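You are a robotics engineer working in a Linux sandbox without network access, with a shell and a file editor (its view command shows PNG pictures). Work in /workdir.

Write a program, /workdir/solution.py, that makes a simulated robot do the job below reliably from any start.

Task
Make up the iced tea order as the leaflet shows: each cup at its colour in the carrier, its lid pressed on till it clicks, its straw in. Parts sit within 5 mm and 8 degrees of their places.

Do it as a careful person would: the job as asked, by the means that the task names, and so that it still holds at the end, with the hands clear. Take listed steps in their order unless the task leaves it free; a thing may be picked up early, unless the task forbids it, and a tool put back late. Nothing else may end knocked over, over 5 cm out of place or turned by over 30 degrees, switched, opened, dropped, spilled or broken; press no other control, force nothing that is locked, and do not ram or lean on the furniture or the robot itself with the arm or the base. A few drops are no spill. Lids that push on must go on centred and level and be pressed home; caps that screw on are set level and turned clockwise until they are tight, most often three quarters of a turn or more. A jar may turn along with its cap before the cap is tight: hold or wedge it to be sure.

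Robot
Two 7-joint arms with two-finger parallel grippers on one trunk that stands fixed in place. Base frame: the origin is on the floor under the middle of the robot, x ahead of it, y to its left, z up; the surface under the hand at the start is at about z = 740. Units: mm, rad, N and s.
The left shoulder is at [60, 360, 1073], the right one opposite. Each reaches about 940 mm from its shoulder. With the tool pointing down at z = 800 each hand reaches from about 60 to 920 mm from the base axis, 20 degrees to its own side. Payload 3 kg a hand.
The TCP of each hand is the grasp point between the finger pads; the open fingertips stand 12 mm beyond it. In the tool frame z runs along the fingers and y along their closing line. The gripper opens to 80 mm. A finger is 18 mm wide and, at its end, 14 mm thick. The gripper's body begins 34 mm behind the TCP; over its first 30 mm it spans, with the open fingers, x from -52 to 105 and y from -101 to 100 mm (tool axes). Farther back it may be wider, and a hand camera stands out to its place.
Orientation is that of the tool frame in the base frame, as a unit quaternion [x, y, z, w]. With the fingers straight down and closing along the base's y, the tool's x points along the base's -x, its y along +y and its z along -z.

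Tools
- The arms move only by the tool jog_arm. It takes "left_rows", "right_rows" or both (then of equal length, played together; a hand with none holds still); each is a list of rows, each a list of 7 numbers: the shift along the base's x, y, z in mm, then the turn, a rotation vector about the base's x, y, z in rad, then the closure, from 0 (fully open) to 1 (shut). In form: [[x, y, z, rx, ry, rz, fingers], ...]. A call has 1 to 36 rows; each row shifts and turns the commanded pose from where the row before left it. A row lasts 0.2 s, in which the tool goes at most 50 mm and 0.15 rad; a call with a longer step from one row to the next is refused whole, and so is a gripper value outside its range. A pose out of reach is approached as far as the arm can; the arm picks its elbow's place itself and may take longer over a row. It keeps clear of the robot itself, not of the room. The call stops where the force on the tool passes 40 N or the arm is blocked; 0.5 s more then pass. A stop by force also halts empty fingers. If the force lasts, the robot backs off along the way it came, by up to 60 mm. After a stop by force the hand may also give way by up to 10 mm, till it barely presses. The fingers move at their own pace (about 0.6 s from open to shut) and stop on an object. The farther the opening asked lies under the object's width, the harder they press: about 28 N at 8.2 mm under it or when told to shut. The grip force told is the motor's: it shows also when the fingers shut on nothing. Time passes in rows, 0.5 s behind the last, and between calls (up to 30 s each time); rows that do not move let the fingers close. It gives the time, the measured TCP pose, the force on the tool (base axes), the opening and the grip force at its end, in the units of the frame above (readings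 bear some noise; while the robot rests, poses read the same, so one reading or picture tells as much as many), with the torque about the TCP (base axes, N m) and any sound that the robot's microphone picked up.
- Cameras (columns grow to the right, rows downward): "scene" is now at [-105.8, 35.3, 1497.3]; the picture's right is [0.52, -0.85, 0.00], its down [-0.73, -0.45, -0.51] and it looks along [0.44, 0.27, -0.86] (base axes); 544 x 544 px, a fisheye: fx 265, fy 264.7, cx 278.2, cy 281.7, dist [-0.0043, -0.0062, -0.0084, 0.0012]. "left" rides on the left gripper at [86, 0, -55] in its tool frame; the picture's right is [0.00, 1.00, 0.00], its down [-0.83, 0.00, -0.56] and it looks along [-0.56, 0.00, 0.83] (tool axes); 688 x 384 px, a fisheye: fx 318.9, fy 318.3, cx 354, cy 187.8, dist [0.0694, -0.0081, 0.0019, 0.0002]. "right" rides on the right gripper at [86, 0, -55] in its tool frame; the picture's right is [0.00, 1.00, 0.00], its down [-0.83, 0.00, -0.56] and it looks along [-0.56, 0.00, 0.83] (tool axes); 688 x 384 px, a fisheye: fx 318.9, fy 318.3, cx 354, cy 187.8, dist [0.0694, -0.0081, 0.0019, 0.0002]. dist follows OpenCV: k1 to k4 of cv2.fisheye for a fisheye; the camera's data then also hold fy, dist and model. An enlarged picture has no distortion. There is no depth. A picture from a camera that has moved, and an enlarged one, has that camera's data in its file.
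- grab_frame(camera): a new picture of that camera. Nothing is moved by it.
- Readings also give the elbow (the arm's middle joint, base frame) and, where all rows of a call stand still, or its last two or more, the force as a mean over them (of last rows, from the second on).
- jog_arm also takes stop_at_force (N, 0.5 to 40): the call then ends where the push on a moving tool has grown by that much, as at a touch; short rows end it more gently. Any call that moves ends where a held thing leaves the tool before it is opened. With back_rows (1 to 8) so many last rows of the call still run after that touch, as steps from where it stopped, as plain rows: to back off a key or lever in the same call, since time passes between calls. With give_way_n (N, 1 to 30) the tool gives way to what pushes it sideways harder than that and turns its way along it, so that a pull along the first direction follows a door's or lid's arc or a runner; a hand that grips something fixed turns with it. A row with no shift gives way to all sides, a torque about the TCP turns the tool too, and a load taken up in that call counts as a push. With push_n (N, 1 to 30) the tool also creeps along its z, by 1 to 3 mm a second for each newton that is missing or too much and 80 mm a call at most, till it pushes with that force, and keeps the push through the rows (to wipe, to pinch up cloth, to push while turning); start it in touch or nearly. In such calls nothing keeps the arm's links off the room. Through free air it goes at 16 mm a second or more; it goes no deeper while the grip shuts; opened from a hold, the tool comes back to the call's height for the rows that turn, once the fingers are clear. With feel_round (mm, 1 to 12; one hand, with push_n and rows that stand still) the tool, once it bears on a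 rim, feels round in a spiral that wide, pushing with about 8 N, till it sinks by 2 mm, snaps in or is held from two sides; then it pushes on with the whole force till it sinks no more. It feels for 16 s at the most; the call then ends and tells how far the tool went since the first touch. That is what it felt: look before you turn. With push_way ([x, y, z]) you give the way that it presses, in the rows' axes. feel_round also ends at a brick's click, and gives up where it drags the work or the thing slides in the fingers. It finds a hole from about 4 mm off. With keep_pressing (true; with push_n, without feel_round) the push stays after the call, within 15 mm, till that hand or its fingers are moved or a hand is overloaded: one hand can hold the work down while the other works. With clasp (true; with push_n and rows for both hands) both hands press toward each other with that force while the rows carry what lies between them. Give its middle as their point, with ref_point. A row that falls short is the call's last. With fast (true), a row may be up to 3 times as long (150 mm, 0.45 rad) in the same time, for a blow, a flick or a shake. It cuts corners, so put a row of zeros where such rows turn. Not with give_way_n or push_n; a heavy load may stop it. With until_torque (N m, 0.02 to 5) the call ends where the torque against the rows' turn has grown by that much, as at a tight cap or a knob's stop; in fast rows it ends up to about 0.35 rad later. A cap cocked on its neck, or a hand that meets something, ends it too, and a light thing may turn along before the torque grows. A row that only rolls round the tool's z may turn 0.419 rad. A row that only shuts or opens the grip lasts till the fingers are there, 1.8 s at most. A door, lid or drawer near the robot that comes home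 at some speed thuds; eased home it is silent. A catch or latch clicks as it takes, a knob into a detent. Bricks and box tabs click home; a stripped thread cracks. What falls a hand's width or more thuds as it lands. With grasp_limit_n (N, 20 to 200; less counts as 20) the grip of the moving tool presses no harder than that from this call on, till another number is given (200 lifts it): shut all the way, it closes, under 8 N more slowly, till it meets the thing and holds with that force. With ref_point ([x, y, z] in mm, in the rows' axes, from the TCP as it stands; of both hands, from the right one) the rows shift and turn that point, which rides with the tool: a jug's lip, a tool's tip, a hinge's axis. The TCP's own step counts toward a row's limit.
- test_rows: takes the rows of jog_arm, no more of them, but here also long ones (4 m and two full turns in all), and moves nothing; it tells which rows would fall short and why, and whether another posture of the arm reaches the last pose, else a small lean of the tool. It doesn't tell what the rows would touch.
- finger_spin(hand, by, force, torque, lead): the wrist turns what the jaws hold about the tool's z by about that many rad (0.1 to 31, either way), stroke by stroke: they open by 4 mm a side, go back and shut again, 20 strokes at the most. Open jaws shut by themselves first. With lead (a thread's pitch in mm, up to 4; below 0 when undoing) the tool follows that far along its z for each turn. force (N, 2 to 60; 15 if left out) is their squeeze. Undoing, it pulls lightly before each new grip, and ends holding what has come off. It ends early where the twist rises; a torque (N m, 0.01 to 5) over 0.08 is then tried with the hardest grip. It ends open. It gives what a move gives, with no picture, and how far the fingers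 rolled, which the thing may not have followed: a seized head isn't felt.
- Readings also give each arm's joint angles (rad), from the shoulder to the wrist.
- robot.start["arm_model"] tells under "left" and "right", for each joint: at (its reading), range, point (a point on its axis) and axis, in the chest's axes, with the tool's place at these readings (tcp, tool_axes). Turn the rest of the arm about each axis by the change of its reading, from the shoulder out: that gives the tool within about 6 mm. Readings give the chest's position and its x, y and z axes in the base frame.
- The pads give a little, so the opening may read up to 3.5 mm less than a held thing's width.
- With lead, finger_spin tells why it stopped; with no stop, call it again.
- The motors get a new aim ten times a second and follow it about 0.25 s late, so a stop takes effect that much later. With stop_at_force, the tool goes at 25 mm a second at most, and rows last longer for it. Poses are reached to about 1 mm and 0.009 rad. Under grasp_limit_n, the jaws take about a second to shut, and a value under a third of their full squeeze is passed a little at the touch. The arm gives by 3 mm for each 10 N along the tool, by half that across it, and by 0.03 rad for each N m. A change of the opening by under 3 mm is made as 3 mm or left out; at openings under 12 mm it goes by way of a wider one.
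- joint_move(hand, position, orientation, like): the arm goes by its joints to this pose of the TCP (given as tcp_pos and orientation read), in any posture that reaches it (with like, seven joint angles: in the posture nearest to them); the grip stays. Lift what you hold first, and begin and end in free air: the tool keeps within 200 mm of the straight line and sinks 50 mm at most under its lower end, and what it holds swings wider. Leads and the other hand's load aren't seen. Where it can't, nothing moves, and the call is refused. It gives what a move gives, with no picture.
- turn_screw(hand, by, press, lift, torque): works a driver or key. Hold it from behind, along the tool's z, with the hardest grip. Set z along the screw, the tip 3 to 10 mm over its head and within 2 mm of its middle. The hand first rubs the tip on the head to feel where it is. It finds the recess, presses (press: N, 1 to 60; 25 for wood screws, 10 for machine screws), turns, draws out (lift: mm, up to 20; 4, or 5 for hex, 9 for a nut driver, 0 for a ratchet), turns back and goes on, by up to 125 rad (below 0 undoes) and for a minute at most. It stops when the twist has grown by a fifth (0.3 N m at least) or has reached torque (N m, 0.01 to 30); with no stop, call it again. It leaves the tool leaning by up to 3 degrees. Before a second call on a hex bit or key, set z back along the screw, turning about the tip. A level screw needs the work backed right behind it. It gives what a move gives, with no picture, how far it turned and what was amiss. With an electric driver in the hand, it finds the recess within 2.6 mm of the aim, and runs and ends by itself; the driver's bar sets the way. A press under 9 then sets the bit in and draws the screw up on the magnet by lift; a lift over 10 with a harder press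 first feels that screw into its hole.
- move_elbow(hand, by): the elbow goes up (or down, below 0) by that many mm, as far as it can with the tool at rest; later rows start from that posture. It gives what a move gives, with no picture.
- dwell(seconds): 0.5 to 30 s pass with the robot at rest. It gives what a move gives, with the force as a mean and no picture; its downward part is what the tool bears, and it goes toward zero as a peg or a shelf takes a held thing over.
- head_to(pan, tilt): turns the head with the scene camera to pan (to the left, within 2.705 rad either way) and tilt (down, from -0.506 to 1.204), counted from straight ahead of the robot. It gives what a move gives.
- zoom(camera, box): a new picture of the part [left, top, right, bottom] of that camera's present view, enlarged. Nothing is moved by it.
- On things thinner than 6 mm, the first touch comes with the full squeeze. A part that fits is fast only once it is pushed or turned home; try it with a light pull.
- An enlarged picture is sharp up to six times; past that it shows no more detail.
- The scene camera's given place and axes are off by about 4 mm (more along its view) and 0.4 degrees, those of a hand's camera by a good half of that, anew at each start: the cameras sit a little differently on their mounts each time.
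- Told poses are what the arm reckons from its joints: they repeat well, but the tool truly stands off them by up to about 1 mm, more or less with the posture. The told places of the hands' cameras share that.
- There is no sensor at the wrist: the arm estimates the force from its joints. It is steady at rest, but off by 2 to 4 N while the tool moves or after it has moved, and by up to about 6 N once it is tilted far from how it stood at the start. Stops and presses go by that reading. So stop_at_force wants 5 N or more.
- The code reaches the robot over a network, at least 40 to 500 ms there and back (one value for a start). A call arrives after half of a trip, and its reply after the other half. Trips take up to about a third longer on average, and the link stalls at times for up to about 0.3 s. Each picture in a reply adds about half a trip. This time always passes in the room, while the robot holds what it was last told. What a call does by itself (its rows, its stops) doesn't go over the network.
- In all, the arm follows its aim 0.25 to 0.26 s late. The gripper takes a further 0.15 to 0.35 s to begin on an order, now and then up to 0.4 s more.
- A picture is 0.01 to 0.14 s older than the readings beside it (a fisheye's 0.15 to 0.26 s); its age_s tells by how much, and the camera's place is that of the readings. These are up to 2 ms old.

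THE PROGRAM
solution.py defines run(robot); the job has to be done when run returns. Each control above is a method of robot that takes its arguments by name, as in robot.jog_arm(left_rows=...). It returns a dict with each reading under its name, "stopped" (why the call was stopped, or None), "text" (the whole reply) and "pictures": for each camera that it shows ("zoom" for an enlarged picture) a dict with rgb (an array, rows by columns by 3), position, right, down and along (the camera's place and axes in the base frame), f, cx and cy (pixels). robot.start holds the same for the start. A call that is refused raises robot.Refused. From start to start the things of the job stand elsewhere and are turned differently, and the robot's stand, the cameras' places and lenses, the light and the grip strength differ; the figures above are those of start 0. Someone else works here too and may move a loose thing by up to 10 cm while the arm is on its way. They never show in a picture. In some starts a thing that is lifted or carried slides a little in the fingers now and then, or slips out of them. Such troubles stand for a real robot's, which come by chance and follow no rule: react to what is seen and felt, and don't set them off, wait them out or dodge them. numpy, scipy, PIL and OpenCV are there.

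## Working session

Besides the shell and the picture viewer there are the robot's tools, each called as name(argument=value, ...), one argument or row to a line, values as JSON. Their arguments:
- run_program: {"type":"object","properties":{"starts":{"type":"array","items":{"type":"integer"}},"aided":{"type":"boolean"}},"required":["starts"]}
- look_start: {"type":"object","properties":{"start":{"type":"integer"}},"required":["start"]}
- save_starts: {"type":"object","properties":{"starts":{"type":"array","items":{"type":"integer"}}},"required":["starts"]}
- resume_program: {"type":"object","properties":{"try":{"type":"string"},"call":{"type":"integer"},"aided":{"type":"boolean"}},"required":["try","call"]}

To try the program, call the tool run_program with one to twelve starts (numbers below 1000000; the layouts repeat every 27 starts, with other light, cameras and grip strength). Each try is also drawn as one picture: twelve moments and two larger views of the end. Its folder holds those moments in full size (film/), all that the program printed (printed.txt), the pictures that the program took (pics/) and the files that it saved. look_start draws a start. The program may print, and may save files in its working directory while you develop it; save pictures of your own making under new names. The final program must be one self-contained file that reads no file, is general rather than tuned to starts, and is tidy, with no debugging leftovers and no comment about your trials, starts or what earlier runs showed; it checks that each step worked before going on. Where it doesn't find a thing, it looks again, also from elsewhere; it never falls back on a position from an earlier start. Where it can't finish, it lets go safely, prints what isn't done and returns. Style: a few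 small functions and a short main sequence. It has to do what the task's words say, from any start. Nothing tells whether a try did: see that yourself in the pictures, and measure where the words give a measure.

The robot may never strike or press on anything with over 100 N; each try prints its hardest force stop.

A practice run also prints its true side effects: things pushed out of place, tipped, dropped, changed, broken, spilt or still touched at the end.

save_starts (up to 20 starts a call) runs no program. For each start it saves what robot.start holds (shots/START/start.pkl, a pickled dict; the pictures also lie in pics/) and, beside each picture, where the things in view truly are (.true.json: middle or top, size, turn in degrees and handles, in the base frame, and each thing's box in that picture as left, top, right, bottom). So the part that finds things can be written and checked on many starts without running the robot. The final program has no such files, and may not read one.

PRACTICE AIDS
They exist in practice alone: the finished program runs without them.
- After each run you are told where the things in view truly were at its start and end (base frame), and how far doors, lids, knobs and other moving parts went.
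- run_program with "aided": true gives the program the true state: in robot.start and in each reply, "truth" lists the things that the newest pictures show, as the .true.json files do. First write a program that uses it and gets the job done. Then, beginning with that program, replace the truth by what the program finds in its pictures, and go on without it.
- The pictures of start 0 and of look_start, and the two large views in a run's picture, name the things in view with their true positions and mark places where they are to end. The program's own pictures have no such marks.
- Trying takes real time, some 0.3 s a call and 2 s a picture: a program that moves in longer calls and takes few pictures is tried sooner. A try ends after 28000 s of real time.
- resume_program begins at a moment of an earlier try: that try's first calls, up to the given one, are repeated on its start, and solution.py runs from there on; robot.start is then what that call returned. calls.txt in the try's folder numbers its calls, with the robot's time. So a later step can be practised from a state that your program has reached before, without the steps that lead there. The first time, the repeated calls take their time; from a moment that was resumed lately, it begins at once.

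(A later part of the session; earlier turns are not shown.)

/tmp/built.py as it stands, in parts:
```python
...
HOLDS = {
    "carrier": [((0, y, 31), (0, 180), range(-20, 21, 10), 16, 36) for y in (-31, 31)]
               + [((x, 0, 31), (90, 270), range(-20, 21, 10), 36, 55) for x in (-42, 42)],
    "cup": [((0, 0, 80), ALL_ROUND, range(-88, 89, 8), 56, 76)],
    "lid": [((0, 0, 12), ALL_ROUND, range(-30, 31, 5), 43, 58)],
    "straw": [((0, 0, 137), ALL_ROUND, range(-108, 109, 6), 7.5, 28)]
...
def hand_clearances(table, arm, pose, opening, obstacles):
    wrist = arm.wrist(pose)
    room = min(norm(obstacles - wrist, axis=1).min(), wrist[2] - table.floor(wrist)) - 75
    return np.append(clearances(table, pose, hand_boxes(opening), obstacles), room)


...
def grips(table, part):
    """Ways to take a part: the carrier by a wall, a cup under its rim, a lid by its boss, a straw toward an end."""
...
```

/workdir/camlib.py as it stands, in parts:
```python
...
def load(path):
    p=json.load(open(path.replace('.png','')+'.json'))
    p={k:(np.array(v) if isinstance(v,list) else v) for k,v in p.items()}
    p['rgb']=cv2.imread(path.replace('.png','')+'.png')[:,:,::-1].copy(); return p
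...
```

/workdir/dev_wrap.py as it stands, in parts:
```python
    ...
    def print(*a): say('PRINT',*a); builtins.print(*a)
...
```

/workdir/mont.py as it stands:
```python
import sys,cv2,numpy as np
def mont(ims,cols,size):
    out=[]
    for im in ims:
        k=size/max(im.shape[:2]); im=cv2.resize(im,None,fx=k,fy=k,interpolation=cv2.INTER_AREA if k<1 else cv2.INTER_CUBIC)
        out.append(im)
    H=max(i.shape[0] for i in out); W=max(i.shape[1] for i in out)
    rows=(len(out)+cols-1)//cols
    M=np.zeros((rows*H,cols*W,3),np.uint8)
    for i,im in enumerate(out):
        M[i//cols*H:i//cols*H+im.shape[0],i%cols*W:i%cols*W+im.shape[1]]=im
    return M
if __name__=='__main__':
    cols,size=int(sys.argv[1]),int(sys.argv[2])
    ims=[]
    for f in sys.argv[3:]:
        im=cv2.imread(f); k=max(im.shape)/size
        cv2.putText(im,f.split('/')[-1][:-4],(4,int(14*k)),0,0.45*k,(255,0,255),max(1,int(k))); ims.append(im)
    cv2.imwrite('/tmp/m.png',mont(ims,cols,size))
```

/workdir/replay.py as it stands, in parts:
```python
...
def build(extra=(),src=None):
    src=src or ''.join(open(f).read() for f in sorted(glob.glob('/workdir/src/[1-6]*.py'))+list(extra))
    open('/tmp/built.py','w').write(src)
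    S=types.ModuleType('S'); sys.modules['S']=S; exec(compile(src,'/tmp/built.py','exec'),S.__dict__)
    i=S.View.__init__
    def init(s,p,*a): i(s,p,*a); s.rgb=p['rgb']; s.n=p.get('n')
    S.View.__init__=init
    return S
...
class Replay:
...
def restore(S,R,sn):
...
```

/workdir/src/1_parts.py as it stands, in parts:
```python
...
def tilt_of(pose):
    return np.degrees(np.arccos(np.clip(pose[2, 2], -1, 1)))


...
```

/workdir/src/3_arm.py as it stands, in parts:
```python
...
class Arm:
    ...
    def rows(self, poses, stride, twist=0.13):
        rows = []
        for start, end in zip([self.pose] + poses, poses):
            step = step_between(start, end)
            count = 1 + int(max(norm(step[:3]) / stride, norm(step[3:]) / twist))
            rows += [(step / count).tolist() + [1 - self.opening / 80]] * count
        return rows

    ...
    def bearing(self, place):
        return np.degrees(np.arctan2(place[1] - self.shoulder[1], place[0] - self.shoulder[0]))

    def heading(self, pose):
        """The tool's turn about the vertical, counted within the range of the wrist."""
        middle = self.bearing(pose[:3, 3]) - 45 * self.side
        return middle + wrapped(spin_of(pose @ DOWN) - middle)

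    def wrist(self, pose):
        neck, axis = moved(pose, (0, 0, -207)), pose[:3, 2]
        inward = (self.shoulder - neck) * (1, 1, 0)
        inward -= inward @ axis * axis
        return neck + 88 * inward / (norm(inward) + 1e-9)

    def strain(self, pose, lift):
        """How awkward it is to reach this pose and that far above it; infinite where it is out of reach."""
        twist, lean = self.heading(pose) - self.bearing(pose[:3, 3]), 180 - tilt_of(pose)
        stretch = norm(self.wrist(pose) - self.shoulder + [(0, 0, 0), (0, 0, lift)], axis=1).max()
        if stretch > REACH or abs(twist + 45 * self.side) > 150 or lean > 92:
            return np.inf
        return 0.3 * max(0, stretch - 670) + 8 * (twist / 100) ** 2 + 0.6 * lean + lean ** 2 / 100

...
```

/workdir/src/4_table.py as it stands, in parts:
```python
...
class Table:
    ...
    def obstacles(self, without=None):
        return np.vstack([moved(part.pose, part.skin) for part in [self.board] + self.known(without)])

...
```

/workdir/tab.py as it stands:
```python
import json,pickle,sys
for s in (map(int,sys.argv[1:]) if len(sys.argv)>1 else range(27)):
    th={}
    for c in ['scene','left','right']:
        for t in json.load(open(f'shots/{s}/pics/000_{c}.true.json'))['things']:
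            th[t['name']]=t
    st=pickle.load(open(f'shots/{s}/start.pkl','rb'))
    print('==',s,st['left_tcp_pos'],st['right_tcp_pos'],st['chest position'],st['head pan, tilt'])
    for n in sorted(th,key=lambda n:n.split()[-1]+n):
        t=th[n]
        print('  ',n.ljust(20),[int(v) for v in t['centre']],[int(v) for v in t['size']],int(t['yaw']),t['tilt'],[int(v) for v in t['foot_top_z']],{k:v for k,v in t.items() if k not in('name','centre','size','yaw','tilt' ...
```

```bash
cd /workdir && sed -n 235,275p runs/015_start10/trace.txt | cut -c1-210; sed -n 357,383p runs/015_start10/trace.txt | cut -c1-210; cat t8.py t10.py replay.py
```

```text
PLAN red straw left take h-30 l6 set h-32 l6 red lid [  0.   0. -85.] spin 90 cpu 0.9
#220 zoom left [84, 0, 443, 263]
  measure carrier 1 0.70  [688.9, 91.0, 771.0] t0.0 s-92 | err [-1.1, -1.0, 0.0] T t0 y-92.0
#222 zoom right [279, 125, 458, 304]
  align carrier 0.96  [-1.3 -2.8  3.3]
  measure red straw 2 0.93  [820.7, 135.9, 830.4] t0.0 s0 | err [-0.3, -1.1, -1.6] T t0 y-92.0
#224 t381.9 left {'stop_at_force': 6} [820.6, 136.0, 895.2] F [-0.7, 1.6, 4.2] w 27.6 []
  feel 1.2 [ 0.3 -0.1 -1.1]
#225 t384.0 left {'grasp_limit_n': 22} [820.5, 135.9, 895.4] F [-0.7, 1.7, 4.2] w 7.3 []
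PLAN red straw left held set h-32 l6 red lid [  0.   0. -85.] spin 90 cpu 0.1
#228 zoom left [127, 0, 573, 384]
  measure red lid 1 1.00  [687.3, 7.8, 849.7] t0.0 s-92 | err [-0.7, -1.2, -3.3] T t0 y80.0
#230 zoom right [271, 170, 451, 344]
  align red lid 0.93  [-0.5 -1.3 -1.3]
  measure red straw 2 0.94  [711.5, -7.6, 957.9] t0.0 s-2 | err [-0.5, -0.6, -0.1] T t0 y-94.0
  aim [711.5, -7.6, 957.9] t0.0 s-2 | err [-0.5, -0.6, -0.1] T t0 y-94.0 change [1.4 0.2]
#232 t397.8 left {'stop_at_force': 6} [688.4, 7.5, 898.3] F [0.4, -0.3, 0.5] w 7.3 ["stopped in row 30 (left hand): the force on the tool changed by as much as was asked; the commanded pose now lies on the row'
  feel 4.7 [ 0.5 -0.1  4.6]
  lower False
PLAN red straw left held set h-32 l6 red lid [  0.   0. -85.] spin 90 cpu 0.1
#236 zoom left [124, 0, 575, 384]
  measure red lid 1 0.99  [687.5, 7.6, 849.7] t0.0 s-92 | err [-0.5, -1.4, -3.3] T t0 y80.0
#238 zoom right [270, 171, 451, 346]
  align red lid 0.93  [-0.5 -1.6 -1.5]
  measure red straw 2 0.94  [713.1, -7.7, 956.4] t0.0 s-2 | err [0.1, -0.7, -0.6] T t0 y-94.0
  aim [713.1, -7.7, 956.4] t0.0 s-2 | err [0.1, -0.7, -0.6] T t0 y-94.0 change [0.3 0. ]
#240 t409.1 left {'stop_at_force': 6} [688.1, 7.2, 973.3] F [0.8, -1.3, 2.4] w 7.3 ["stopped in row 11 (left hand): the force on the tool changed by as much as was asked; the commanded pose now lies on the row'
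  feel 79.8 [ 0.2 -0.3 79.8]
  lower False
PLAN red straw left held set h-32 l6 red lid [  0.   0. -85.] spin 90 cpu 0.1
#244 zoom left [124, 0, 575, 384]
  measure red lid 1 1.00  [687.4, 7.4, 849.7] t0.0 s-92 | err [-0.6, -1.6, -3.3] T t0 y80.0
#246 zoom right [270, 171, 450, 346]
  align red lid 0.94  [-0.4 -1.4 -1.6]
  measure red straw 2 0.94  [712.8, -8.1, 956.3] t0.0 s-2 | err [-0.2, -1.1, -0.7] T t0 y-94.0
  aim [712.8, -8.1, 956.3] t0.0 s-2 | err [-0.2, -1.1, -0.7] T t0 y-94.0 change [0.2 0. ]
#248 t423.3 left {'stop_at_force': 6} [687.6, 7.4, 898.4] F [-0.1, -0.5, 1.7] w 7.3 ["stopped in row 30 (left hand): the force on the tool changed by as much as was asked; the commanded pose now lies on the row
  feel 4.9 [-0.1  0.1  4.9]
  lower False
PLAN red straw left held set h-32 l6 red lid [  0.   0. -85.] spin 90 cpu 0.1
#252 zoom left [124, 0, 575, 384]
PLAN red straw left held set h-32 l6 red lid [  0.   0. -85.] spin 0 cpu 0.1
#327 zoom left [126, 0, 576, 384]
  measure red lid 1 1.00  [687.0, 7.2, 849.7] t0.0 s-92 | err [-1.0, -0.8, -3.3] T t0 y80.0
#329 zoom right [270, 170, 451, 345]
  align red lid 0.94  [-0.4 -1.3 -1.2]
  measure red straw 2 0.80  [712.2, -9.5, 956.0] t0.9 s-92 | err [0.2, -0.5, -1.0] T t1 y-88.0
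  aim [712.2, -9.5, 956.0] t0.9 s-92 | err [0.2, -0.5, -1.0] T t1 y-88.0 change [0.5 0.4]
#331 t571.9 left {'stop_at_force': 6} [687.4, 6.6, 899.3] F [-0.7, -0.8, 2.9] w 7.3 ["stopped in row 30 (left hand): the force on the tool changed by as much as was asked; the commanded pose now lies on the row
  feel 4.7 [0.1 0.  4.7]
  lower False
PLAN red straw left held set h-33 l6 red lid [  0.   0. -85.] spin 0 cpu 0.1
#335 zoom left [125, 0, 575, 384]
  measure red lid 1 1.00  [686.6, 7.3, 849.7] t0.0 s-92 | err [-0.4, -0.7, -3.3] T t0 y80.0
#337 zoom right [270, 171, 451, 346]
  align red lid 0.94  [-0.8 -1.1 -1.1]
  measure red straw 2 0.94  [712.2, -8.6, 956.3] t0.0 s-92 | err [-0.8, -0.6, -0.7] T t0 y-88.0
  aim [712.2, -8.6, 956.3] t0.0 s-92 | err [-0.8, -0.6, -0.7] T t0 y-88.0 change [0.8 0.4]
#339 t587.3 left {'stop_at_force': 6} [687.3, 6.4, 898.9] F [0.3, 0.6, 2.5] w 7.3 ["stopped in row 30 (left hand): the force on the tool changed by as much as was asked; the commanded pose now lies on the row's
  feel 4.3 [ 0.4 -0.4  4.2]
  lower True
#340 t588.8 left {'grasp_limit_n': 22} [687.3, 6.4, 898.9] F [0.1, 0.6, 1.9] w 28.3 []
#342 zoom left [226, 8, 469, 246]
  measure red lid 1 0.99  [688.4, 6.0, 849.7] t0.0 s-92 | err [1.4, -2.0, -3.3] T t0 y80.0
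#344 zoom right [289, 142, 415, 268]
  align red lid 0.95  [ 1.5 -1.9 -1.6]
  measure red straw 2 0.83  [685.8, 7.7, 831.9] t3.3 s-92 | err [-2.2, 0.7, -3.1] T t0 y-88.0
CONFIRM red straw True [685.8, 7.7, 831.9] t3.3 s-92 | err [-2.2, 0.7, -3.1] T t0 y-88.0
from replay import *
from mont import mont
S=build(); d=sys.argv[1]; R=Replay(d); SN=pickle.load(open(d+'/snaps.pkl','rb'))
ims=[]
for n in map(int,sys.argv[2:]):
    sn=[s for s in SN if s['at']<n and s['what']=='inspect'][-1]
    t=restore(S,R,sn); a=[t.by[x] for x in sn['args']]
    views=t.inspect(*a); p=a[-1]; ok=t.measure(p,views)
    print(n,p.name,ok)
    for v in views:
        im=overlay(S,v,[(p.shape,p.pose)])
        uv,_=v.project(S.moved(p.pose,p.skin)); c=(uv.min(0)+uv.max(0))/2; h=np.ptp(uv,axis=0).max()/2*1.25
        ims.append(cv2.warpAffine(im,np.array([[190/h,0,190-190/h*c[0]],[0,190/h,190-190/h*c[1]]]),(380,380),flags=cv2.INTER_CUBIC))
cv2.imwrite('/tmp/m.png',mont(ims,4,380))
# re-measure every close look of a run with the present code, starting from the truth (+ offset)
from replay import *
S=build(); d=sys.argv[1]; R=Replay(d); SN=pickle.load(open(d+'/snaps.pkl','rb')); old='012_' in d
np.set_printoptions(precision=1,suppress=True,linewidth=200)
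_fit=S.fit; sh=[]
def fit(*a,**k):
    r=_fit(*a,**k); sh.append(round(float(r[1]),2)); return r
S.fit=fit
for sn in SN:
    if sn['what']!='inspect' or sn['at']>int(sys.argv[2]): continue
    t=restore(S,R,sn); a=[t.by[x] for x in sn['args']]
    if old: a=[a[0],a[-1],a[1]]
    T=dict(sn['truth']); T.update({x['name']:x for x in R.log[sn['at']][2]['truth']})
    for p in t.parts:
        if p.placed and p.kind!='straw':
            c=T[tname(p)]; p.pose=S.frame((c['centre'][0]+1,c['centre'][1]-1,{'carrier':752,'cup':756,'lid':845.3}[p.kind]))@S.turn('z',c['yaw'])
    sh.clear(); views=t.inspect(*a); sh.append('|'); ok=views and t.measure(a[1],views)
    e=lambda p:f"{p.name} {p.middle()-T[tname(p)]['centre']} t{S.tilt_of(p.pose):.1f}/{T[tname(p)]['tilt']}"
    print(sn['at']+1,'held' if a[0].load else '',e(a[1]),'' if ok else 'FAIL',';',e(a[2]) if a[2] is not a[1] else '',*sh)
import pickle,glob,types,sys,numpy as np,cv2,os
def build(extra=(),src=None):
    src=src or ''.join(open(f).read() for f in sorted(glob.glob('/workdir/src/[1-6]*.py'))+list(extra))
    open('/tmp/built.py','w').write(src)
    S=types.ModuleType('S'); sys.modules['S']=S; exec(compile(src,'/tmp/built.py','exec'),S.__dict__)
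    i=S.View.__init__
    def init(s,p,*a): i(s,p,*a); s.rgb=p['rgb']; s.n=p.get('n')
    S.View.__init__=init
    return S
class End(BaseException): pass
class Replay:
    class Refused(Exception): pass
    def __init__(s,d,strict=True):
        s.d=d; s.start,s.log=pickle.load(open(d+'/log.pkl','rb')); s.i=0; s.strict=strict
        for c,p in s.start['pictures'].items(): p['rgb']=cv2.imread(f'{d}/pics/000_{c}.png')[:,:,::-1]
        files=sorted([f for f in glob.glob(d+'/pics/*.png') if not os.path.basename(f).startswith('000_')],key=lambda f:int(os.path.basename(f).split('_')[0]))
        idx=[i for i,l in enumerate(s.log) if isinstance(l[2],dict) and l[2]['pictures']]
        s.files=dict(zip(idx,files)); s.missing=len(idx)-len(files)
    def reply(s,i):
        r=s.log[i][2]
        if isinstance(r,str): raise s.Refused(r)
        def rgb(v): return cv2.imdecode(v['png'],1) if 'png' in v else cv2.imread(s.files[i])[:,:,::-1]
        return {**r,'pictures':{k:{**v,'rgb':rgb(v),'n':i+1} for k,v in r['pictures'].items()}}
    def __getattr__(s,n):
        def f(**k):
            while True:
                if s.i>=len(s.log): raise End()
                m,kk,r=s.log[s.i]; s.i+=1
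                if m==n and kk.get('camera')==k.get('camera') and ('left_rows' in k)==('left_rows' in kk): return s.reply(s.i-1)
                assert not s.strict,(s.i,m,n)
        return f
def restore(S,R,sn):
    t=S.Table(R); R.i=sn['at']; R.strict=False
    t.by={p.name:p for p in [t.board,t.block]+t.parts}
    for n,d in sn['parts'].items(): t.by[n].__dict__.update(d)
    for p in t.parts:
        if p.kind=='lid' and p.base.closed: p.shape=S.shape_of('lid on cup',p.colour)
    for a,d in zip(t.arms,sn['arms']): a.__dict__.update(d); a.load=t.by.get(a.load); t.by[a.hand]=a
    t.head_error=sn['head_error']; t.head=sn['head'] and {**sn['head'],'rgb':np.zeros(sn['head']['rgb'])}
    t.views=[1] if sn['at'] else []
    return t
def tname(p): return {'carrier':'pulp cup carrier','block':'wooden straw block','board':'grey prep board','cup':f'{p.colour} tea cup','lid':f'{p.colour} cup lid','straw':f'{p.colour} straw'}[p.kind]
def overlay(S,view,items,mask=True):
    im=np.ascontiguousarray(np.asarray(view.rgb)[:,:,::-1]).copy()
    for shape,pose in items:
        rows=S.edge_gaps(view,shape,pose,1.2); uv,_=view.project(rows[:,:3])
        for u,r in zip(uv,rows):
            ok=abs(r[6])<max(.7,1.5/r[7])
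            cv2.circle(im,(int(u[0]*16),int(u[1]*16)),28,(255,255,0) if ok else (255,0,255),-1,cv2.LINE_AA,4)
    cv2.putText(im,str(view.n),(5,30),0,1,(255,0,255),2)
    return im
```

```bash
cd /workdir && sed -n 112,149p runs/015_start24/trace.txt | cut -c1-170; echo; sed -n 122,160p runs/015_start10/trace.txt | cut -c1-170;  grep -h CONFIRM runs/015_start{2,14,19,21,26}/trace.txt | cut -c1-120
```

```text
#103 t198.9 left {'grasp_limit_n': 22} [584.1, 42.4, 841.4] F [-0.2, -0.7, -0.2] w 69.3 []
#105 zoom left [198, 34, 509, 345]
  measure carrier 1 0.93  [582.0, -41.2, 771.0] t0.0 s-92 | err [1.0, -0.2, 0.0] T t0 y-92.0
#107 zoom right [254, 104, 421, 271]
  align carrier 0.97  [ 1.3 -1.1  2.2]
  measure yellow cup 2 0.95  [584.4, 42.2, 803.9] t0.0 s-92 | err [0.4, 0.2, -0.1] T t0 y-93.0
CONFIRM yellow cup True [584.4, 42.2, 803.5] t0.0 s-92 | err [0.4, 0.2, -0.5] T t0 y-93.0
#111 zoom left [105, 0, 602, 384]
#112 zoom right [105, 0, 602, 384]
#113 zoom scene [145, 153, 418, 426]
  found carrier [579.1, -40.8, 769.1] t0.0 s-92 [0.58] | err [-1.9, 0.2, -1.9] T t0 y-92.0 cpu 6.2
PLAN red lid right take h62 l0 set h28 l0 red cup [ 0.  0. 89.] spin -45 cpu 1.0
#116 zoom right [219, 48, 459, 288]
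  measure red lid 1 1.00  [577.2, -232.2, 759.7] t0.0 s-103 | err [0.2, -0.2, -0.3] T t0 y-5.0
#118 t227.3 right {'stop_at_force': 6} [577.4, -231.9, 774.0] F [1.4, 0.2, 1.3] w 57.4 []
  feel 0.7 [0.2 0.3 0.6]
#119 t228.9 right {'grasp_limit_n': 22} [577.3, -231.9, 774.0] F [1.5, 0.2, 1.3] w 43.2 []
PLAN red lid right held set h28 l0 red cup [ 0.  0. 89.] spin -45 cpu 0.2
#122 zoom right [126, 0, 534, 384]
  measure red cup 1 0.57  [580.4, -125.0, 799.9] t0.0 s-92 | err [1.4, 0.0, -4.1] T t0 y-92.0
#124 zoom left [295, 203, 419, 322]
  align red cup 0.91  [-0.   1.2 -2.5]
  measure red lid 2 0.73  [605.8, -109.3, 913.8] t1.5 s-137 | err [1.8, 0.7, -2.2] T t0 y-39.0
  aim [605.8, -109.3, 913.8] t1.5 s-137 | err [1.8, 0.7, -2.2] T t0 y-39.0 change [3.3 1.8]
#126 t239.3 right {'stop_at_force': 6} [579.4, -125.9, 868.8] F [1.3, 2.0, 4.3] w 43.2 ["stopped in row 6 (right hand): the force on the tool changed by as much as was as
  feel 4.2 [0.2 0.3 4.2]
#127 t241.3 right {'push_n': 17} [580.7, -125.5, 866.5] F [-0.5, 0.9, 15.8] w 43.2 ['heard: snap']
  lower True
#128 t243.6 right {'grasp_limit_n': 22} [580.6, -125.6, 867.0] F [-0.2, 0.5, 3.1] w 55.1 []
#130 zoom right [229, 0, 594, 345]
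  measure carrier 1 0.88  [581.0, -41.1, 771.0] t0.0 s-92 | err [-0.0, -0.1, 0.0] T t0 y-92.0
#132 zoom left [292, 140, 443, 290]
  align carrier 0.93  [-1.4  1.4  2.1]
  measure red lid 2 0.95  [578.8, -125.4, 853.3] t0.0 s-92 | err [-0.2, -0.4, 0.3] T t0 y-39.0
CONFIRM red lid True [578.8, -125.4, 849.7] t0.0 s-92 | err [-0.2, -0.4, -3.3] T t0 y-39.0
#137 zoom left [105, 0, 602, 384]
#138 zoom right [105, 0, 602, 384]
#139 zoom scene [145, 153, 418, 426]

  lower True
#110 t198.6 left {'grasp_limit_n': 22} [692.1, 175.1, 840.2] F [-0.2, 1.2, 1.6] w 68.8 []
#112 zoom left [177, 15, 511, 349]
  measure carrier 1 0.97  [689.1, 92.3, 771.0] t0.0 s-92 | err [0.1, 0.3, 0.0] T t0 y-92.0
#114 zoom right [261, 126, 416, 281]
  align carrier 0.89  [ 0.3 -1.3  3.1]
  measure yellow cup 2 0.97  [692.5, 175.5, 803.6] t0.0 s-92 | err [0.5, 0.5, -0.4] T t0 y-93.0
CONFIRM yellow cup True [692.5, 175.5, 803.5] t0.0 s-92 | err [0.5, 0.5, -0.5] T t0 y-93.0
#118 zoom left [105, 0, 602, 384]
#119 zoom right [105, 0, 602, 384]
#120 zoom scene [130, 147, 385, 404]
  found carrier [686.4, 91.6, 769.2] t0.0 s-92 [0.57] | err [-2.6, -0.4, -1.8] T t0 y-92.0 cpu 5.4
PLAN red lid right take h32 l0 set h28 l0 red cup [ 0.  0. 89.] spin -15 cpu 1.8
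#123 zoom right [217, 31, 489, 302]
  measure red lid 1 0.98  [624.2, -95.4, 759.6] t0.0 s-103 | err [-0.8, -0.4, -0.4] T t0 y83.0
#126 t228.9 right {'stop_at_force': 6} [624.1, -95.1, 773.0] F [-1.2, -0.2, 0.7] w 57.6 []
  feel 0.4 [-0.1  0.3 -0.3]
#127 t231.0 right {'grasp_limit_n': 22} [624.0, -95.1, 773.0] F [0.0, -0.2, 0.0] w 42.8 []
PLAN red lid right held set h28 l0 red cup [ 0.  0. 89.] spin -15 cpu 0.1
#130 zoom right [144, 0, 561, 384]
  measure red cup 1 0.62  [687.7, 8.0, 799.9] t0.0 s-92 | err [1.7, -1.0, -4.1] T t0 y-92.0
#132 zoom left [296, 193, 420, 314]
  align red cup 0.86  [ 0.5  0.8 -1.2]
  measure red lid 2 0.98  [711.2, 23.1, 913.8] t0.0 s-107 | err [1.2, 0.1, -3.2] T t0 y80.0
  aim [711.2, 23.1, 913.8] t0.0 s-107 | err [1.2, 0.1, -3.2] T t0 y80.0 change [2.7 0.3]
#134 t241.8 right {'stop_at_force': 6} [686.9, 8.1, 867.3] F [-2.5, 0.1, 1.6] w 42.8 ["stopped in row 6 (right hand): the force on the tool changed by as much as was aske
  feel 3.7 [0.9 0.7 3.5]
#135 t243.8 right {'push_n': 17} [688.1, 8.5, 865.5] F [-3.7, -0.4, 15.2] w 42.8 ['heard: snap']
  lower True
#136 t246.1 right {'grasp_limit_n': 22} [687.8, 8.2, 865.8] F [-1.7, 1.1, 0.2] w 54.8 []
#138 zoom right [224, 0, 600, 349]
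  measure carrier 1 0.88  [688.5, 91.0, 771.0] t0.0 s-92 | err [-0.5, -1.0, -0.0] T t0 y-92.0
#140 zoom left [289, 122, 450, 283]
  align carrier 0.97  [-0.4 -0.7  1.6]
  measure red lid 2 0.91  [686.8, 7.8, 853.1] t0.0 s-92 | err [-0.2, -1.2, 0.1] T t0 y80.0
CONFIRM red lid True [686.8, 7.8, 849.7] t0.0 s-92 | err [-0.2, -1.2, -3.3] T t0 y80.0
#144 zoom left [105, 0, 602, 384]
#145 zoom right [105, 0, 602, 384]
#146 zoom scene [130, 147, 385, 404]
CONFIRM red cup True [623.0, -102.4, 803.4] t0.1 s-92 | err [-1.0, -0.4, -0.6] T t0 y-91.0
CONFIRM green cup True [626.7, -16.7, 803.5] t0.1 s-92 | err [-0.3, 1.3, -0.5] T t0 y-93.0
CONFIRM yellow cup True [629.1, 66.5, 803.6] t0.1 s-92 | err [-0.9, 0.5, -0.4] T t0 y-92.0
CONFIRM red lid True [623.6, -101.5, 853.2] t0.1 s-92 | err [-0.4, -0.5, 0.2] T t0 y-126.0
CONFIRM green lid True [627.4, -16.9, 853.3] t0.1 s-92 | err [-0.6, -0.9, 0.3] T t0 y101.0
CONFIRM yellow lid True [630.9, 66.2, 853.4] t0.1 s-92 | err [-0.1, -0.8, 0.4] T t0 y-125.0
CONFIRM red straw True [624.3, -100.5, 834.9] t0.3 s-92 | err [-0.7, 0.5, -0.1] T t0 y-90.0
CONFIRM green straw True [628.0, -17.4, 834.1] t1.2 s-92 | err [-0.0, -1.4, -0.9] T t0 y-93.0
CONFIRM yellow straw True [630.0, 64.9, 833.7] t2.2 s-92 | err [-2.0, -2.1, -1.3] T t0 y-78.0
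CONFIRM red cup True [624.4, -55.3, 803.2] t0.2 s-87 | err [-0.6, -0.3, -0.8] T t0 y-87.0
CONFIRM green cup True [621.0, 27.6, 803.5] t0.2 s-87 | err [-0.0, -0.4, -0.5] T t0 y-87.0
CONFIRM yellow cup True [616.9, 110.2, 803.8] t0.2 s-87 | err [-0.1, 0.2, -0.2] T t0 y-88.0
CONFIRM red lid True [624.9, -54.9, 853.0] t0.2 s-87 | err [-1.1, 0.1, -0.0] T t0 y128.0
CONFIRM green lid True [621.6, 28.7, 853.3] t0.2 s-87 | err [-0.4, -0.3, 0.3] T t0 y40.0
CONFIRM yellow lid True [617.9, 111.6, 853.6] t0.2 s-87 | err [-1.1, -0.4, 0.6] T t0 y121.0
CONFIRM red straw True [625.8, -54.4, 835.0] t0.8 s-87 | err [-1.2, -0.4, 0.0] T t0 y-99.0
CONFIRM green straw True [622.5, 29.0, 835.4] t0.1 s-87 | err [0.5, -0.0, 0.4] T t0 y-84.0
CONFIRM yellow straw True [618.1, 111.5, 835.7] t0.5 s-87 | err [-0.9, -0.5, 0.7] T t0 y-84.0
CONFIRM red cup True [617.8, 87.6, 803.5] t0.1 s-90 | err [-1.2, -1.4, -0.5] T t0 y-90.0
CONFIRM green cup True [617.7, 171.5, 803.5] t0.1 s-90 | err [-0.3, -0.5, -0.5] T t0 y-90.0
CONFIRM yellow cup True [618.9, 254.8, 803.5] t0.1 s-90 | err [-0.1, -0.2, -0.5] T t0 y-91.0
CONFIRM red lid True [618.9, 89.3, 853.3] t0.1 s-90 | err [-0.1, 0.3, 0.3] T t0 y7.0
CONFIRM green lid True [619.4, 171.2, 853.3] t0.1 s-90 | err [-0.6, -0.8, 0.3] T t0 y-108.0
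CONFIRM yellow lid True [619.9, 256.7, 853.3] t0.1 s-90 | err [-0.1, -0.3, 0.3] T t0 y163.0
CONFIRM red straw True [619.7, 88.6, 834.8] t0.6 s-90 | err [-0.3, -1.4, -0.2] T t0 y-90.0
CONFIRM green straw True [620.3, 171.5, 835.0] t0.4 s-90 | err [0.3, -0.5, 0.0] T t0 y-75.0
CONFIRM yellow straw True [620.2, 256.2, 835.2] t0.2 s-90 | err [0.2, -0.8, 0.2] T t0 y-90.0
CONFIRM red cup True [595.5, -26.9, 803.2] t0.2 s-89 | err [0.5, 0.1, -0.8] T t0 y-90.0
CONFIRM green cup True [592.9, 56.8, 803.5] t0.2 s-89 | err [-0.1, 0.8, -0.5] T t0 y-89.0
CONFIRM yellow cup True [592.6, 138.3, 803.8] t0.2 s-89 | err [0.6, 0.3, -0.2] T t0 y-88.0
CONFIRM red lid True [595.6, -26.9, 853.0] t0.2 s-88 | err [-0.4, 1.1, 0.0] T t0 y114.0
CONFIRM green lid True [595.1, 57.0, 853.3] t0.2 s-88 | err [0.1, 1.0, 0.3] T t0 y110.0
CONFIRM yellow lid True [593.6, 139.2, 853.6] t0.2 s-88 | err [0.6, 0.2, 0.6] T t0 y-56.0
CONFIRM red straw True [596.7, -27.8, 835.0] t0.5 s-89 | err [-0.3, 0.2, -0.0] T t0 y-87.0
CONFIRM green straw True [594.9, 56.1, 835.4] t0.7 s-89 | err [-0.1, -0.9, 0.4] T t1 y-74.0
CONFIRM yellow straw True [592.6, 139.0, 835.8] t0.2 s-89 | err [-0.4, -0.0, 0.8] T t0 y-88.0
CONFIRM red cup True [608.6, -8.2, 803.6] t0.3 s-92 | err [0.6, -0.2, -0.4] T t0 y-91.0
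CONFIRM green cup True [610.6, 76.0, 803.5] t0.3 s-92 | err [-0.4, -0.0, -0.5] T t0 y-92.0
CONFIRM yellow cup True [612.4, 158.5, 803.4] t0.3 s-92 | err [-0.6, 0.5, -0.6] T t0 y-92.0
CONFIRM red lid True [608.1, -8.5, 853.4] t0.3 s-91 | err [-0.9, -0.5, 0.4] T t0 y100.0
CONFIRM green lid True [611.2, 75.8, 853.3] t0.3 s-91 | err [-0.8, -0.2, 0.3] T t0 y-113.0
CONFIRM yellow lid True [613.7, 158.2, 853.2] t0.3 s-91 | err [-0.3, -0.8, 0.2] T t0 y-65.0
CONFIRM red straw True [610.3, -7.4, 835.3] t0.4 s-92 | err [0.3, -0.4, 0.3] T t0 y-94.0
CONFIRM green straw True [612.2, 74.9, 835.0] t0.9 s-91 | err [-0.8, -2.1, 0.0] T t0 y-78.0
CONFIRM yellow straw True [614.8, 158.6, 835.2] t0.5 s-92 | err [-0.2, 0.6, 0.2] T t0 y-79.0
```

```bash
cd /workdir && cat t6.py; cat > t15.py <<'E'
from replay import *
S=build(); d=sys.argv[1]; R=Replay(d); SN=pickle.load(open(d+'/snaps.pkl','rb'))
sn=[s for s in SN if s['what']=='survey'][-1]
t=restore(S,R,sn); p=t.by[sys.argv[2]]
np.set_printoptions(precision=0,suppress=True,linewidth=200)
ob=t.obstacles(p); rows=[]
for g in S.grips(t,p):
    for a in t.arms:
        P=g.part@g.tool
        st=np.linalg.norm(a.wrist(P)-a.shoulder+[(0,0,0),(0,0,70)],axis=1).max()
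        room=S.hand_clearances(t,a,P,g.opening,ob)
        if st<730: rows.append((min(room-S.NEEDED),a.hand,a.heading(P)-a.bearing(P[:3,3]),180-S.tilt_of(P),st,a.strain(P,70),room))
rows.sort(key=lambda r:-r[0])
for r in rows[:25]: print(r[1],np.array(r[2:6]),r[6])
E
python3 t15.py runs/015_start20 "green lid"
```

```text
# kinematic dry run: truth poses, fake robot, no vision
from replay import *
import json,time,itertools
from scipy.spatial.transform import Rotation as Rot
S=build()
class Fake:
    class Refused(Exception): pass
    def __init__(s,n):
        s.start=pickle.load(open(f'shots/{n}/start.pkl','rb')); s.s={k:v for k,v in s.start.items()}; s.s['stopped']=None; s.hold={'left':0,'right':0}
    def jog_arm(s,**k):
        for h in ('left','right'):
            for r in k.get(h+'_rows',[]):
                assert np.linalg.norm(r[:3])<=50 and np.linalg.norm(r[3:6])<=.15 and 0<=r[6]<=1
                s.s[h+'_tcp_pos']=np.add(s.s[h+'_tcp_pos'],r[:3]); s.s[h+'_orientation']=(Rot.from_rotvec(r[3:6])*Rot.from_quat(s.s[h+'_orientation'])).as_quat()
                s.s[h+'_width']=80*(1-r[6]) or s.w
        s.s['text']='heard: snap' if 'push_n' in k else ''
        return dict(s.s)
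    def test_rows(s,**k): return {'text':'ok'}
def truth(n):
    th={}
    for c in ['scene','left','right']:
        for t in json.load(open(f'shots/{n}/pics/000_{c}.true.json'))['things']: th[t['name']]=t
    return th
def name(p): return {'carrier':'pulp cup carrier','block':'wooden straw block','board':'grey prep board','cup':f'{p.colour} tea cup','lid':f'{p.colour} cup lid','straw':f'{p.colour} straw'}[p.kind]
def survey(t):
    if t.board.pose is None:
        for p in [t.board,t.block]+t.parts:
            x=TH[name(p)]; tilt=x['tilt'] if x['tilt']>60 else 0
            p.pose=S.frame(x['centre'])@S.turn('z',x['yaw'])@S.turn('y',tilt)@S.frame((0,0,-p.height/2))
            if 0<x['tilt']<60: p.pose[2,3]=752
    for a in t.arms: t.park(a)
S.Table.survey=survey; S.Table.inspect=lambda *a:[1]; S.Table.measure=lambda *a:True; S.with_label=lambda v,p:p.pose; S.Table.agrees=lambda *a:True
_p=S.plan
def plan(t,p,h,*a):
    t0=time.process_time(); arm,g,s=r=_p(t,p,h,*a); R.w=g.width
    A,B=g.part@g.tool,s.base.pose@s.pose@g.tool
    if not arm.load:
        ob=t.obstacles(p); c=[S.hand_clearances(t,arm,P,o,ob) for P,o in((A,g.opening),(B,g.width+12))]
        print(' ',p.name.ljust(13),arm.hand.ljust(5),f'take h{arm.heading(A):.0f} l{180-S.tilt_of(A):.0f} c{c[0][:6].min():.0f}/{c[0][6:].min():.0f}',f'set h{arm.heading(B):.0f} l{180-S.tilt_of(B):.0f} c{c[1][:6].min():.0f}/{c[1][6:].min():.0f}',*([s.base.name,s.pose[:3,3].round(),f'spin {S.spin_of(s.pose):.0f}'] if s.base is t.board or (p.kind=='cup' and s.cost) else []),f'cpu {time.process_time()-t0:.1f}')
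    return r
S.plan=plan
for n in map(int,sys.argv[1:]):
    print('==',n); TH=truth(n); R=Fake(n); S.run(R)
left [-126.   30.  725.   inf] [13.  8. 24. 21. 26. 30. 14. 31. 28. 66. 15.]
right [185.  30. 727.  inf] [13.  8. 24. 21. 26. 30. 14. 31. 28. 66. 74.]
right [170.  30. 727.  inf] [20.  8. 21. 21. 30. 29.  6. 31. 23. 54. 59.]
right [-10.  30. 727.  inf] [ 8. 20. 21. 21. 29. 30.  6. 48.  4. 54. 59.]
left [ 54.  30. 725.  inf] [ 8. 13. 21. 24. 30. 26. 14. 47.  4. 66. 15.]
right [  5.  30. 727.  inf] [ 8. 13. 21. 24. 30. 26. 14. 47.  4. 66. 74.]
left [-141.   20.  726.   inf] [19.  8. 23. 23. 32. 28.  6. 42.  8. 60.  0.]
left [ 39.  20. 726.  inf] [ 8. 19. 23. 23. 28. 32.  6. 35. 25. 60.  0.]
left [129.  25. 727.  inf] [ 8.  5. 22.  7. 32.  9.  0. 17. 46.  0. -5.]
left [-51.  25. 727.  inf] [ 5.  8.  7. 22.  9. 32.  0. 47.  0.  0. -5.]
left [-141.   25.  717.   inf] [20.  8. 22. 22. 32. 28.  6. 36. 13. 60. -7.]
left [ 39.  25. 717.  inf] [ 8. 20. 22. 22. 28. 32.  6. 41. 14. 60. -7.]
left [-171.   15.  728.   inf] [ 8.  8. 23. 23. 34. 32.  3. 47.  1. 41. -7.]
left [  9.  15. 728.  inf] [ 8.  8. 23. 23. 32. 34.  3. 31. 19. 41. -7.]
left [ -6.  15. 728.  inf] [15.  8. 23. 23. 27. 34. 15. 30. 20. 21. -9.]
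left [-186.   15.  728.   inf] [ 8. 15. 23. 23. 34. 27. 15. 37.  3. 21. -9.]
left [-51.  30. 721.  inf] [  5.   8.   8.  21.  10.  30.   0.  50.   0.   0. -10.]
left [129.  30. 721.  inf] [  8.   5.  21.   8.  30.  10.   0.  12.  53.   0. -10.]
left [-141.   30.  709.   inf] [ 20.   8.  21.  21.  30.  29.   6.  31.  23.  54. -11.]
left [ 39.  30. 709.  inf] [  8.  20.  21.  21.  29.  30.   6.  48.   4.  54. -11.]
left [-216.   20.  724.   inf] [  8.   7.  23.  13.  33.  14.   0.  19.  24.   8. -13.]
left [-36.  20. 724.  inf] [  7.   8.  13.  23.  14.  33.   0.  39.   0.   8. -13.]
left [-156.   20.  719.   inf] [  8.   8.  23.  23.  33.  26.   1.  42.   5.  55. -15.]
left [ 24.  20. 719.  inf] [  8.   8.  23.  23.  26.  33.   1.  39.  25.  55. -15.]
left [-21.  20. 717.  inf] [ 11.   8.  17.  23.  21.  33.   4.  35.   0.   0. -25.]
```

View /workdir/runs/015_start20/film.png

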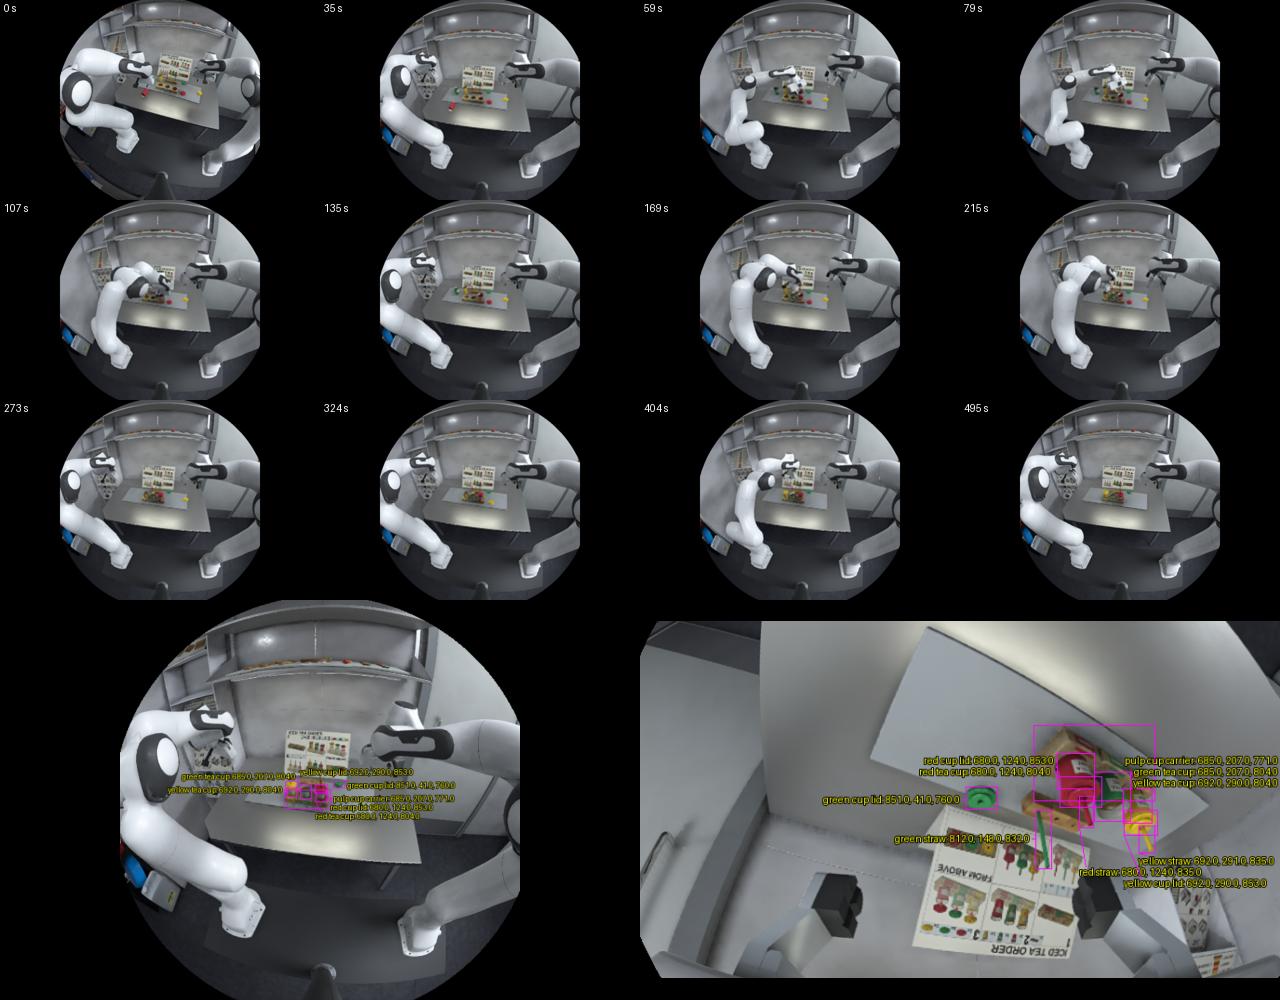

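```bash
cd /workdir && python3 t6.py 20 && cat > t15.py <<'E'
from replay import *
S=build(); d=sys.argv[1]; R=Replay(d); SN=pickle.load(open(d+'/snaps.pkl','rb'))
S.HOLDS['lid']=[((0, 0, 12), S.ALL_ROUND, range(-60, 61, 5), 43, 58)]
for k in map(int,sys.argv[3:]):
  sn=[s for s in SN if s['what']=='survey'][k]
  t=restore(S,R,sn); p=t.by[sys.argv[2]]; print([q.name for q in t.parts if q.placed])
  np.set_printoptions(precision=0,suppress=True,linewidth=200)
  ob=t.obstacles(p); rows=[]
  for g in S.grips(t,p):
    for a in t.arms:
        P=g.part@g.tool
        st=np.linalg.norm(a.wrist(P)-a.shoulder+[(0,0,0),(0,0,70)],axis=1).max()
        room=S.hand_clearances(t,a,P,g.opening,ob)
        if st<712: rows.append((min(room-S.NEEDED),a.hand,a.heading(P)-a.bearing(P[:3,3]),180-S.tilt_of(P),st,a.strain(P,70),room,a.wrist(P)))
  rows.sort(key=lambda r:-r[0])
  for r in rows[:8]: print(r[1],np.array(r[2:6]),r[6],r[7])
E
python3 t15.py runs/015_start20 "green lid" 1 5 6; python3 tab.py $(seq 0 26) | grep -i "lid" | awk '{print}' | head -3
```

```text
== 20
  red cup       left  take h-98 l46 c15/13 set h-94 l40 c34/11 cpu 0.4
  green cup     left  take h37 l0 c14/22 set h-49 l0 c20/23 cpu 0.6
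  yellow cup    left  take h-80 l0 c36/25 set h-49 l0 c20/23 cpu 0.6
  red lid       left  take h-49 l0 c10/16 set h-19 l0 c4/49 cpu 1.2
green lid: no arm can bring it to its place
green lid: no arm can bring it to its place
green lid: no arm can bring it to its place
  yellow lid    left  take h-30 l25 c10/16 set h-34 l25 c4/39 cpu 0.7
green lid: no arm can bring it to its place
green lid: no arm can bring it to its place
green lid: no arm can bring it to its place
green lid: no arm can bring it to its place
green lid: no arm can bring it to its place
green lid: no arm can bring it to its place
  red straw     left  take h-34 l0 c12/24 set h-19 l0 c28/73 cpu 1.2
  yellow straw  left  take h-34 l0 c12/24 set h-4 l0 c28/66 cpu 0.7
Not done: green lid, green straw
['carrier']
right [185.  45. 708.  inf] [17.  8. 26. 19. 26. 26. 21. 13. 58. 57. 33.] [665. -59. 860.]
left [-125.   50.  710.   inf] [18.  8. 18. 18. 24. 24. 18.  7. 68. 47. 13.] [654.  16. 888.]
right [185.  50. 707.  inf] [18.  8. 18. 18. 24. 24. 18.  7. 68. 47. 14.] [657. -62. 841.]
left [-141.   30.  709.   inf] [20.  8. 21. 21. 30. 29.  6. 31. 23. 55.  7.] [684.  59. 925.]
right [170.  45. 709.  inf] [19.  8. 19. 19. 26. 26.  5. 13. 57. 32. 33.] [658. -43. 862.]
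left [ 39.  30. 709.  inf] [ 8. 20. 21. 21. 29. 30.  6. 48.  4. 55.  7.] [684.  59. 925.]
right [201.  50. 709.  inf] [12.  8. 19. 18. 23. 24.  3.  7. 70. 49. 26.] [672. -77. 853.]
right [201.  45. 712.  inf] [12.  8. 18. 19. 22. 26.  3. 13. 63. 58. 42.] [679. -75. 869.]
['carrier', 'red cup', 'green cup', 'yellow cup', 'red lid']
right [185.  45. 708.  inf] [17.  8. 26. 19. 26. 26. 21. 13. 58. 58. 33.] [665. -59. 860.]
left [-125.   50.  710.   inf] [18.  8. 18. 18. 24. 24. 19.  7. 68. 49. 10.] [654.  16. 888.]
right [185.  50. 707.  inf] [18.  8. 18. 18. 24. 24. 19.  7. 68. 49. 14.] [657. -62. 841.]
right [201.  50. 709.  inf] [12.  8. 19. 18. 23. 24.  3.  7. 70. 49. 26.] [672. -77. 853.]
right [201.  45. 712.  inf] [12.  8. 18. 19. 22. 26.  3. 13. 63. 58. 42.] [679. -75. 869.]
right [170.  45. 709.  inf] [19.  8. 19. 19. 26. 26.  2. 13. 57. 32. 35.] [658. -43. 862.]
left [-125.   55.  709.   inf] [17.  8. 16. 16. 22. 22. 13.  1. 78. 39. 11.] [646.  13. 875.]
right [201.  55. 707.  inf] [13.  8. 19. 16. 24. 22.  4.  1. 73. 39. 10.] [665. -79. 837.]
['carrier', 'red cup', 'green cup', 'yellow cup', 'red lid']
right [185.  45. 708.  inf] [17.  8. 26. 19. 26. 26. 21. 13. 58. 58. 33.] [665. -59. 860.]
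left [-125.   50.  710.   inf] [18.  8. 18. 18. 24. 24. 19.  7. 68. 49. 10.] [654.  16. 888.]
right [185.  50. 707.  inf] [18.  8. 18. 18. 24. 24. 19.  7. 68. 49. 14.] [657. -62. 841.]
right [201.  50. 709.  inf] [12.  8. 19. 18. 23. 24.  3.  7. 70. 49. 26.] [672. -77. 853.]
right [201.  45. 712.  inf] [12.  8. 18. 19. 22. 26.  3. 13. 63. 58. 42.] [679. -75. 869.]
right [170.  45. 709.  inf] [19.  8. 19. 19. 26. 26.  2. 13. 57. 32. 35.] [658. -43. 862.]
left [-125.   55.  709.   inf] [17.  8. 16. 16. 22. 22. 13.  1. 78. 39. 11.] [646.  13. 875.]
right [201.  55. 707.  inf] [13.  8. 19. 16. 24. 22.  4.  1. 73. 39. 10.] [665. -79. 837.]
   green cup lid        [857, -48, 760] [63, 63, 16] 61 0 [752, 768] 
   red cup lid          [716, -36, 760] [63, 63, 16] 87 0 [752, 768] 
   yellow cup lid       [785, -166, 760] [63, 63, 16] -96 0 [752, 768] 
```

```bash
cd /workdir && ls runs/015_start20/film | head -30; python3 - <<'E'
import json,numpy as np,glob,pickle
# distances of all parts from nearest shoulder; and moves by "someone"
for n in range(27):
    th={}
    for c in ['scene','left','right']:
        for t in json.load(open(f'shots/{n}/pics/000_{c}.true.json'))['things']: th[t['name']]=t
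    o=[]
    for k,t in th.items():
        if 'lid' in k or 'tea cup' in k or 'straw' in k and 'block' not in k:
            d=[np.hypot(t['centre'][0]-60,t['centre'][1]-s) for s in (360,-360)]
            if min(d)>790: o.append((k,t['centre'],np.round(d).tolist()))
    if o: print(n,th['grey prep board']['centre'],o)
for d in sorted(glob.glob('runs/01[2-9]_*')):
    try: st,log=pickle.load(open(d+'/log.pkl','rb'))
    except Exception: continue
    last={}
    for i,(n,k,r) in enumerate(log):
        if isinstance(r,str): continue
        for t in r.get('truth') or []:
            a=last.get(t['name']); last[t['name']]=t
            if a and 15<np.hypot(*np.subtract(a['centre'],t['centre'])[:2])<115 and abs(a['centre'][2]-t['centre'][2])<2 and t['centre'][2]<802 and 'carrier' not in t['name']: print(d,i,t['name'],a['centre'],t['centre'],np.subtract(t['centre'],a['centre']))
E
```

```text
00_0s.png
01_35s.png
02_59s.png
03_79s.png
04_107s.png
05_135s.png
06_169s.png
07_215s.png
08_273s.png
09_324s.png
10_404s.png
11_495s.png
0 [740.0, 140.0, 746.0] [('green straw', [815.0, 90.0, 832.0], [802.0, 879.0]), ('green cup lid', [857.0, -48.0, 760.0], [895.0, 856.0])]
3 [702.0, 111.0, 746.0] [('green cup lid', [782.0, -24.0, 760.0], [818.0, 796.0])]
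5 [711.0, 46.0, 746.0] [('yellow straw', [786.0, 46.0, 832.0], [791.0, 832.0]), ('green straw', [786.0, -4.0, 832.0], [812.0, 809.0])]
7 [734.0, 116.0, 746.0] [('green straw', [810.0, 66.0, 832.0], [806.0, 863.0])]
8 [740.0, 140.0, 746.0] [('yellow tea cup', [854.0, 316.0, 800.0], [795.0, 1043.0]), ('green straw', [815.0, 90.0, 832.0], [802.0, 879.0]), ('green cup lid', [811.0, -48.0, 760.0], [855.0, 813.0])]
10 [744.0, 90.0, 746.0] [('yellow straw', [819.0, 87.0, 832.0], [807.0, 881.0]), ('green straw', [817.0, 37.0, 832.0], [823.0, 855.0]), ('red straw', [821.0, 137.0, 832.0], [793.0, 909.0])]
11 [683.0, 211.0, 746.0] [('green cup lid', [803.0, 75.0, 760.0], [796.0, 861.0])]
14 [695.0, 50.0, 746.0] [('green straw', [772.0, 4.0, 832.0], [796.0, 800.0])]
15 [693.0, 126.0, 746.0] [('green cup lid', [778.0, -18.0, 760.0], [811.0, 795.0])]
18 [732.0, 129.0, 746.0] [('green straw', [806.0, 78.0, 832.0], [798.0, 865.0]), ('green cup lid', [851.0, -31.0, 760.0], [882.0, 857.0])]
20 [740.0, 203.0, 746.0] [('green cup lid', [851.0, 41.0, 760.0], [853.0, 887.0])]
22 [690.0, 194.0, 746.0] [('green cup lid', [790.0, 11.0, 760.0], [809.0, 819.0])]
26 [699.0, 55.0, 746.0] [('green straw', [772.0, 2.0, 832.0], [797.0, 799.0])]
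runs/012_start21 216 green cup lid [758.0, -117.0, 760.0] [699.0, -119.0, 760.0] [-59.  -2.   0.]
runs/014_start0 73 green tea cup [607.0, 600.0, 765.0] [592.0, 601.0, 765.0] [-15.   1.   0.]
runs/014_start0 192 green cup lid [857.0, -48.0, 760.0] [805.0, -60.0, 760.0] [-52. -12.   0.]
runs/014_start2 37 red tea cup [600.0, 157.0, 800.0] [670.0, 157.0, 800.0] [70.  0.  0.]
runs/015_start10 48 green tea cup [719.0, 307.0, 800.0] [697.0, 251.0, 800.0] [-22. -56.   0.]
runs/015_start19 165 yellow cup lid [712.0, -130.0, 760.0] [749.0, -114.0, 760.0] [37. 16.  0.]
runs/015_start24 33 red tea cup [602.0, 131.0, 800.0] [612.0, 193.0, 800.0] [10. 62.  0.]
runs/015_start24 34 red tea cup [612.0, 193.0, 800.0] [614.0, 208.0, 800.0] [ 2. 15.  0.]
runs/015_start26 109 red cup lid [671.0, -111.0, 760.0] [738.0, -87.0, 760.0] [67. 24.  0.]
```

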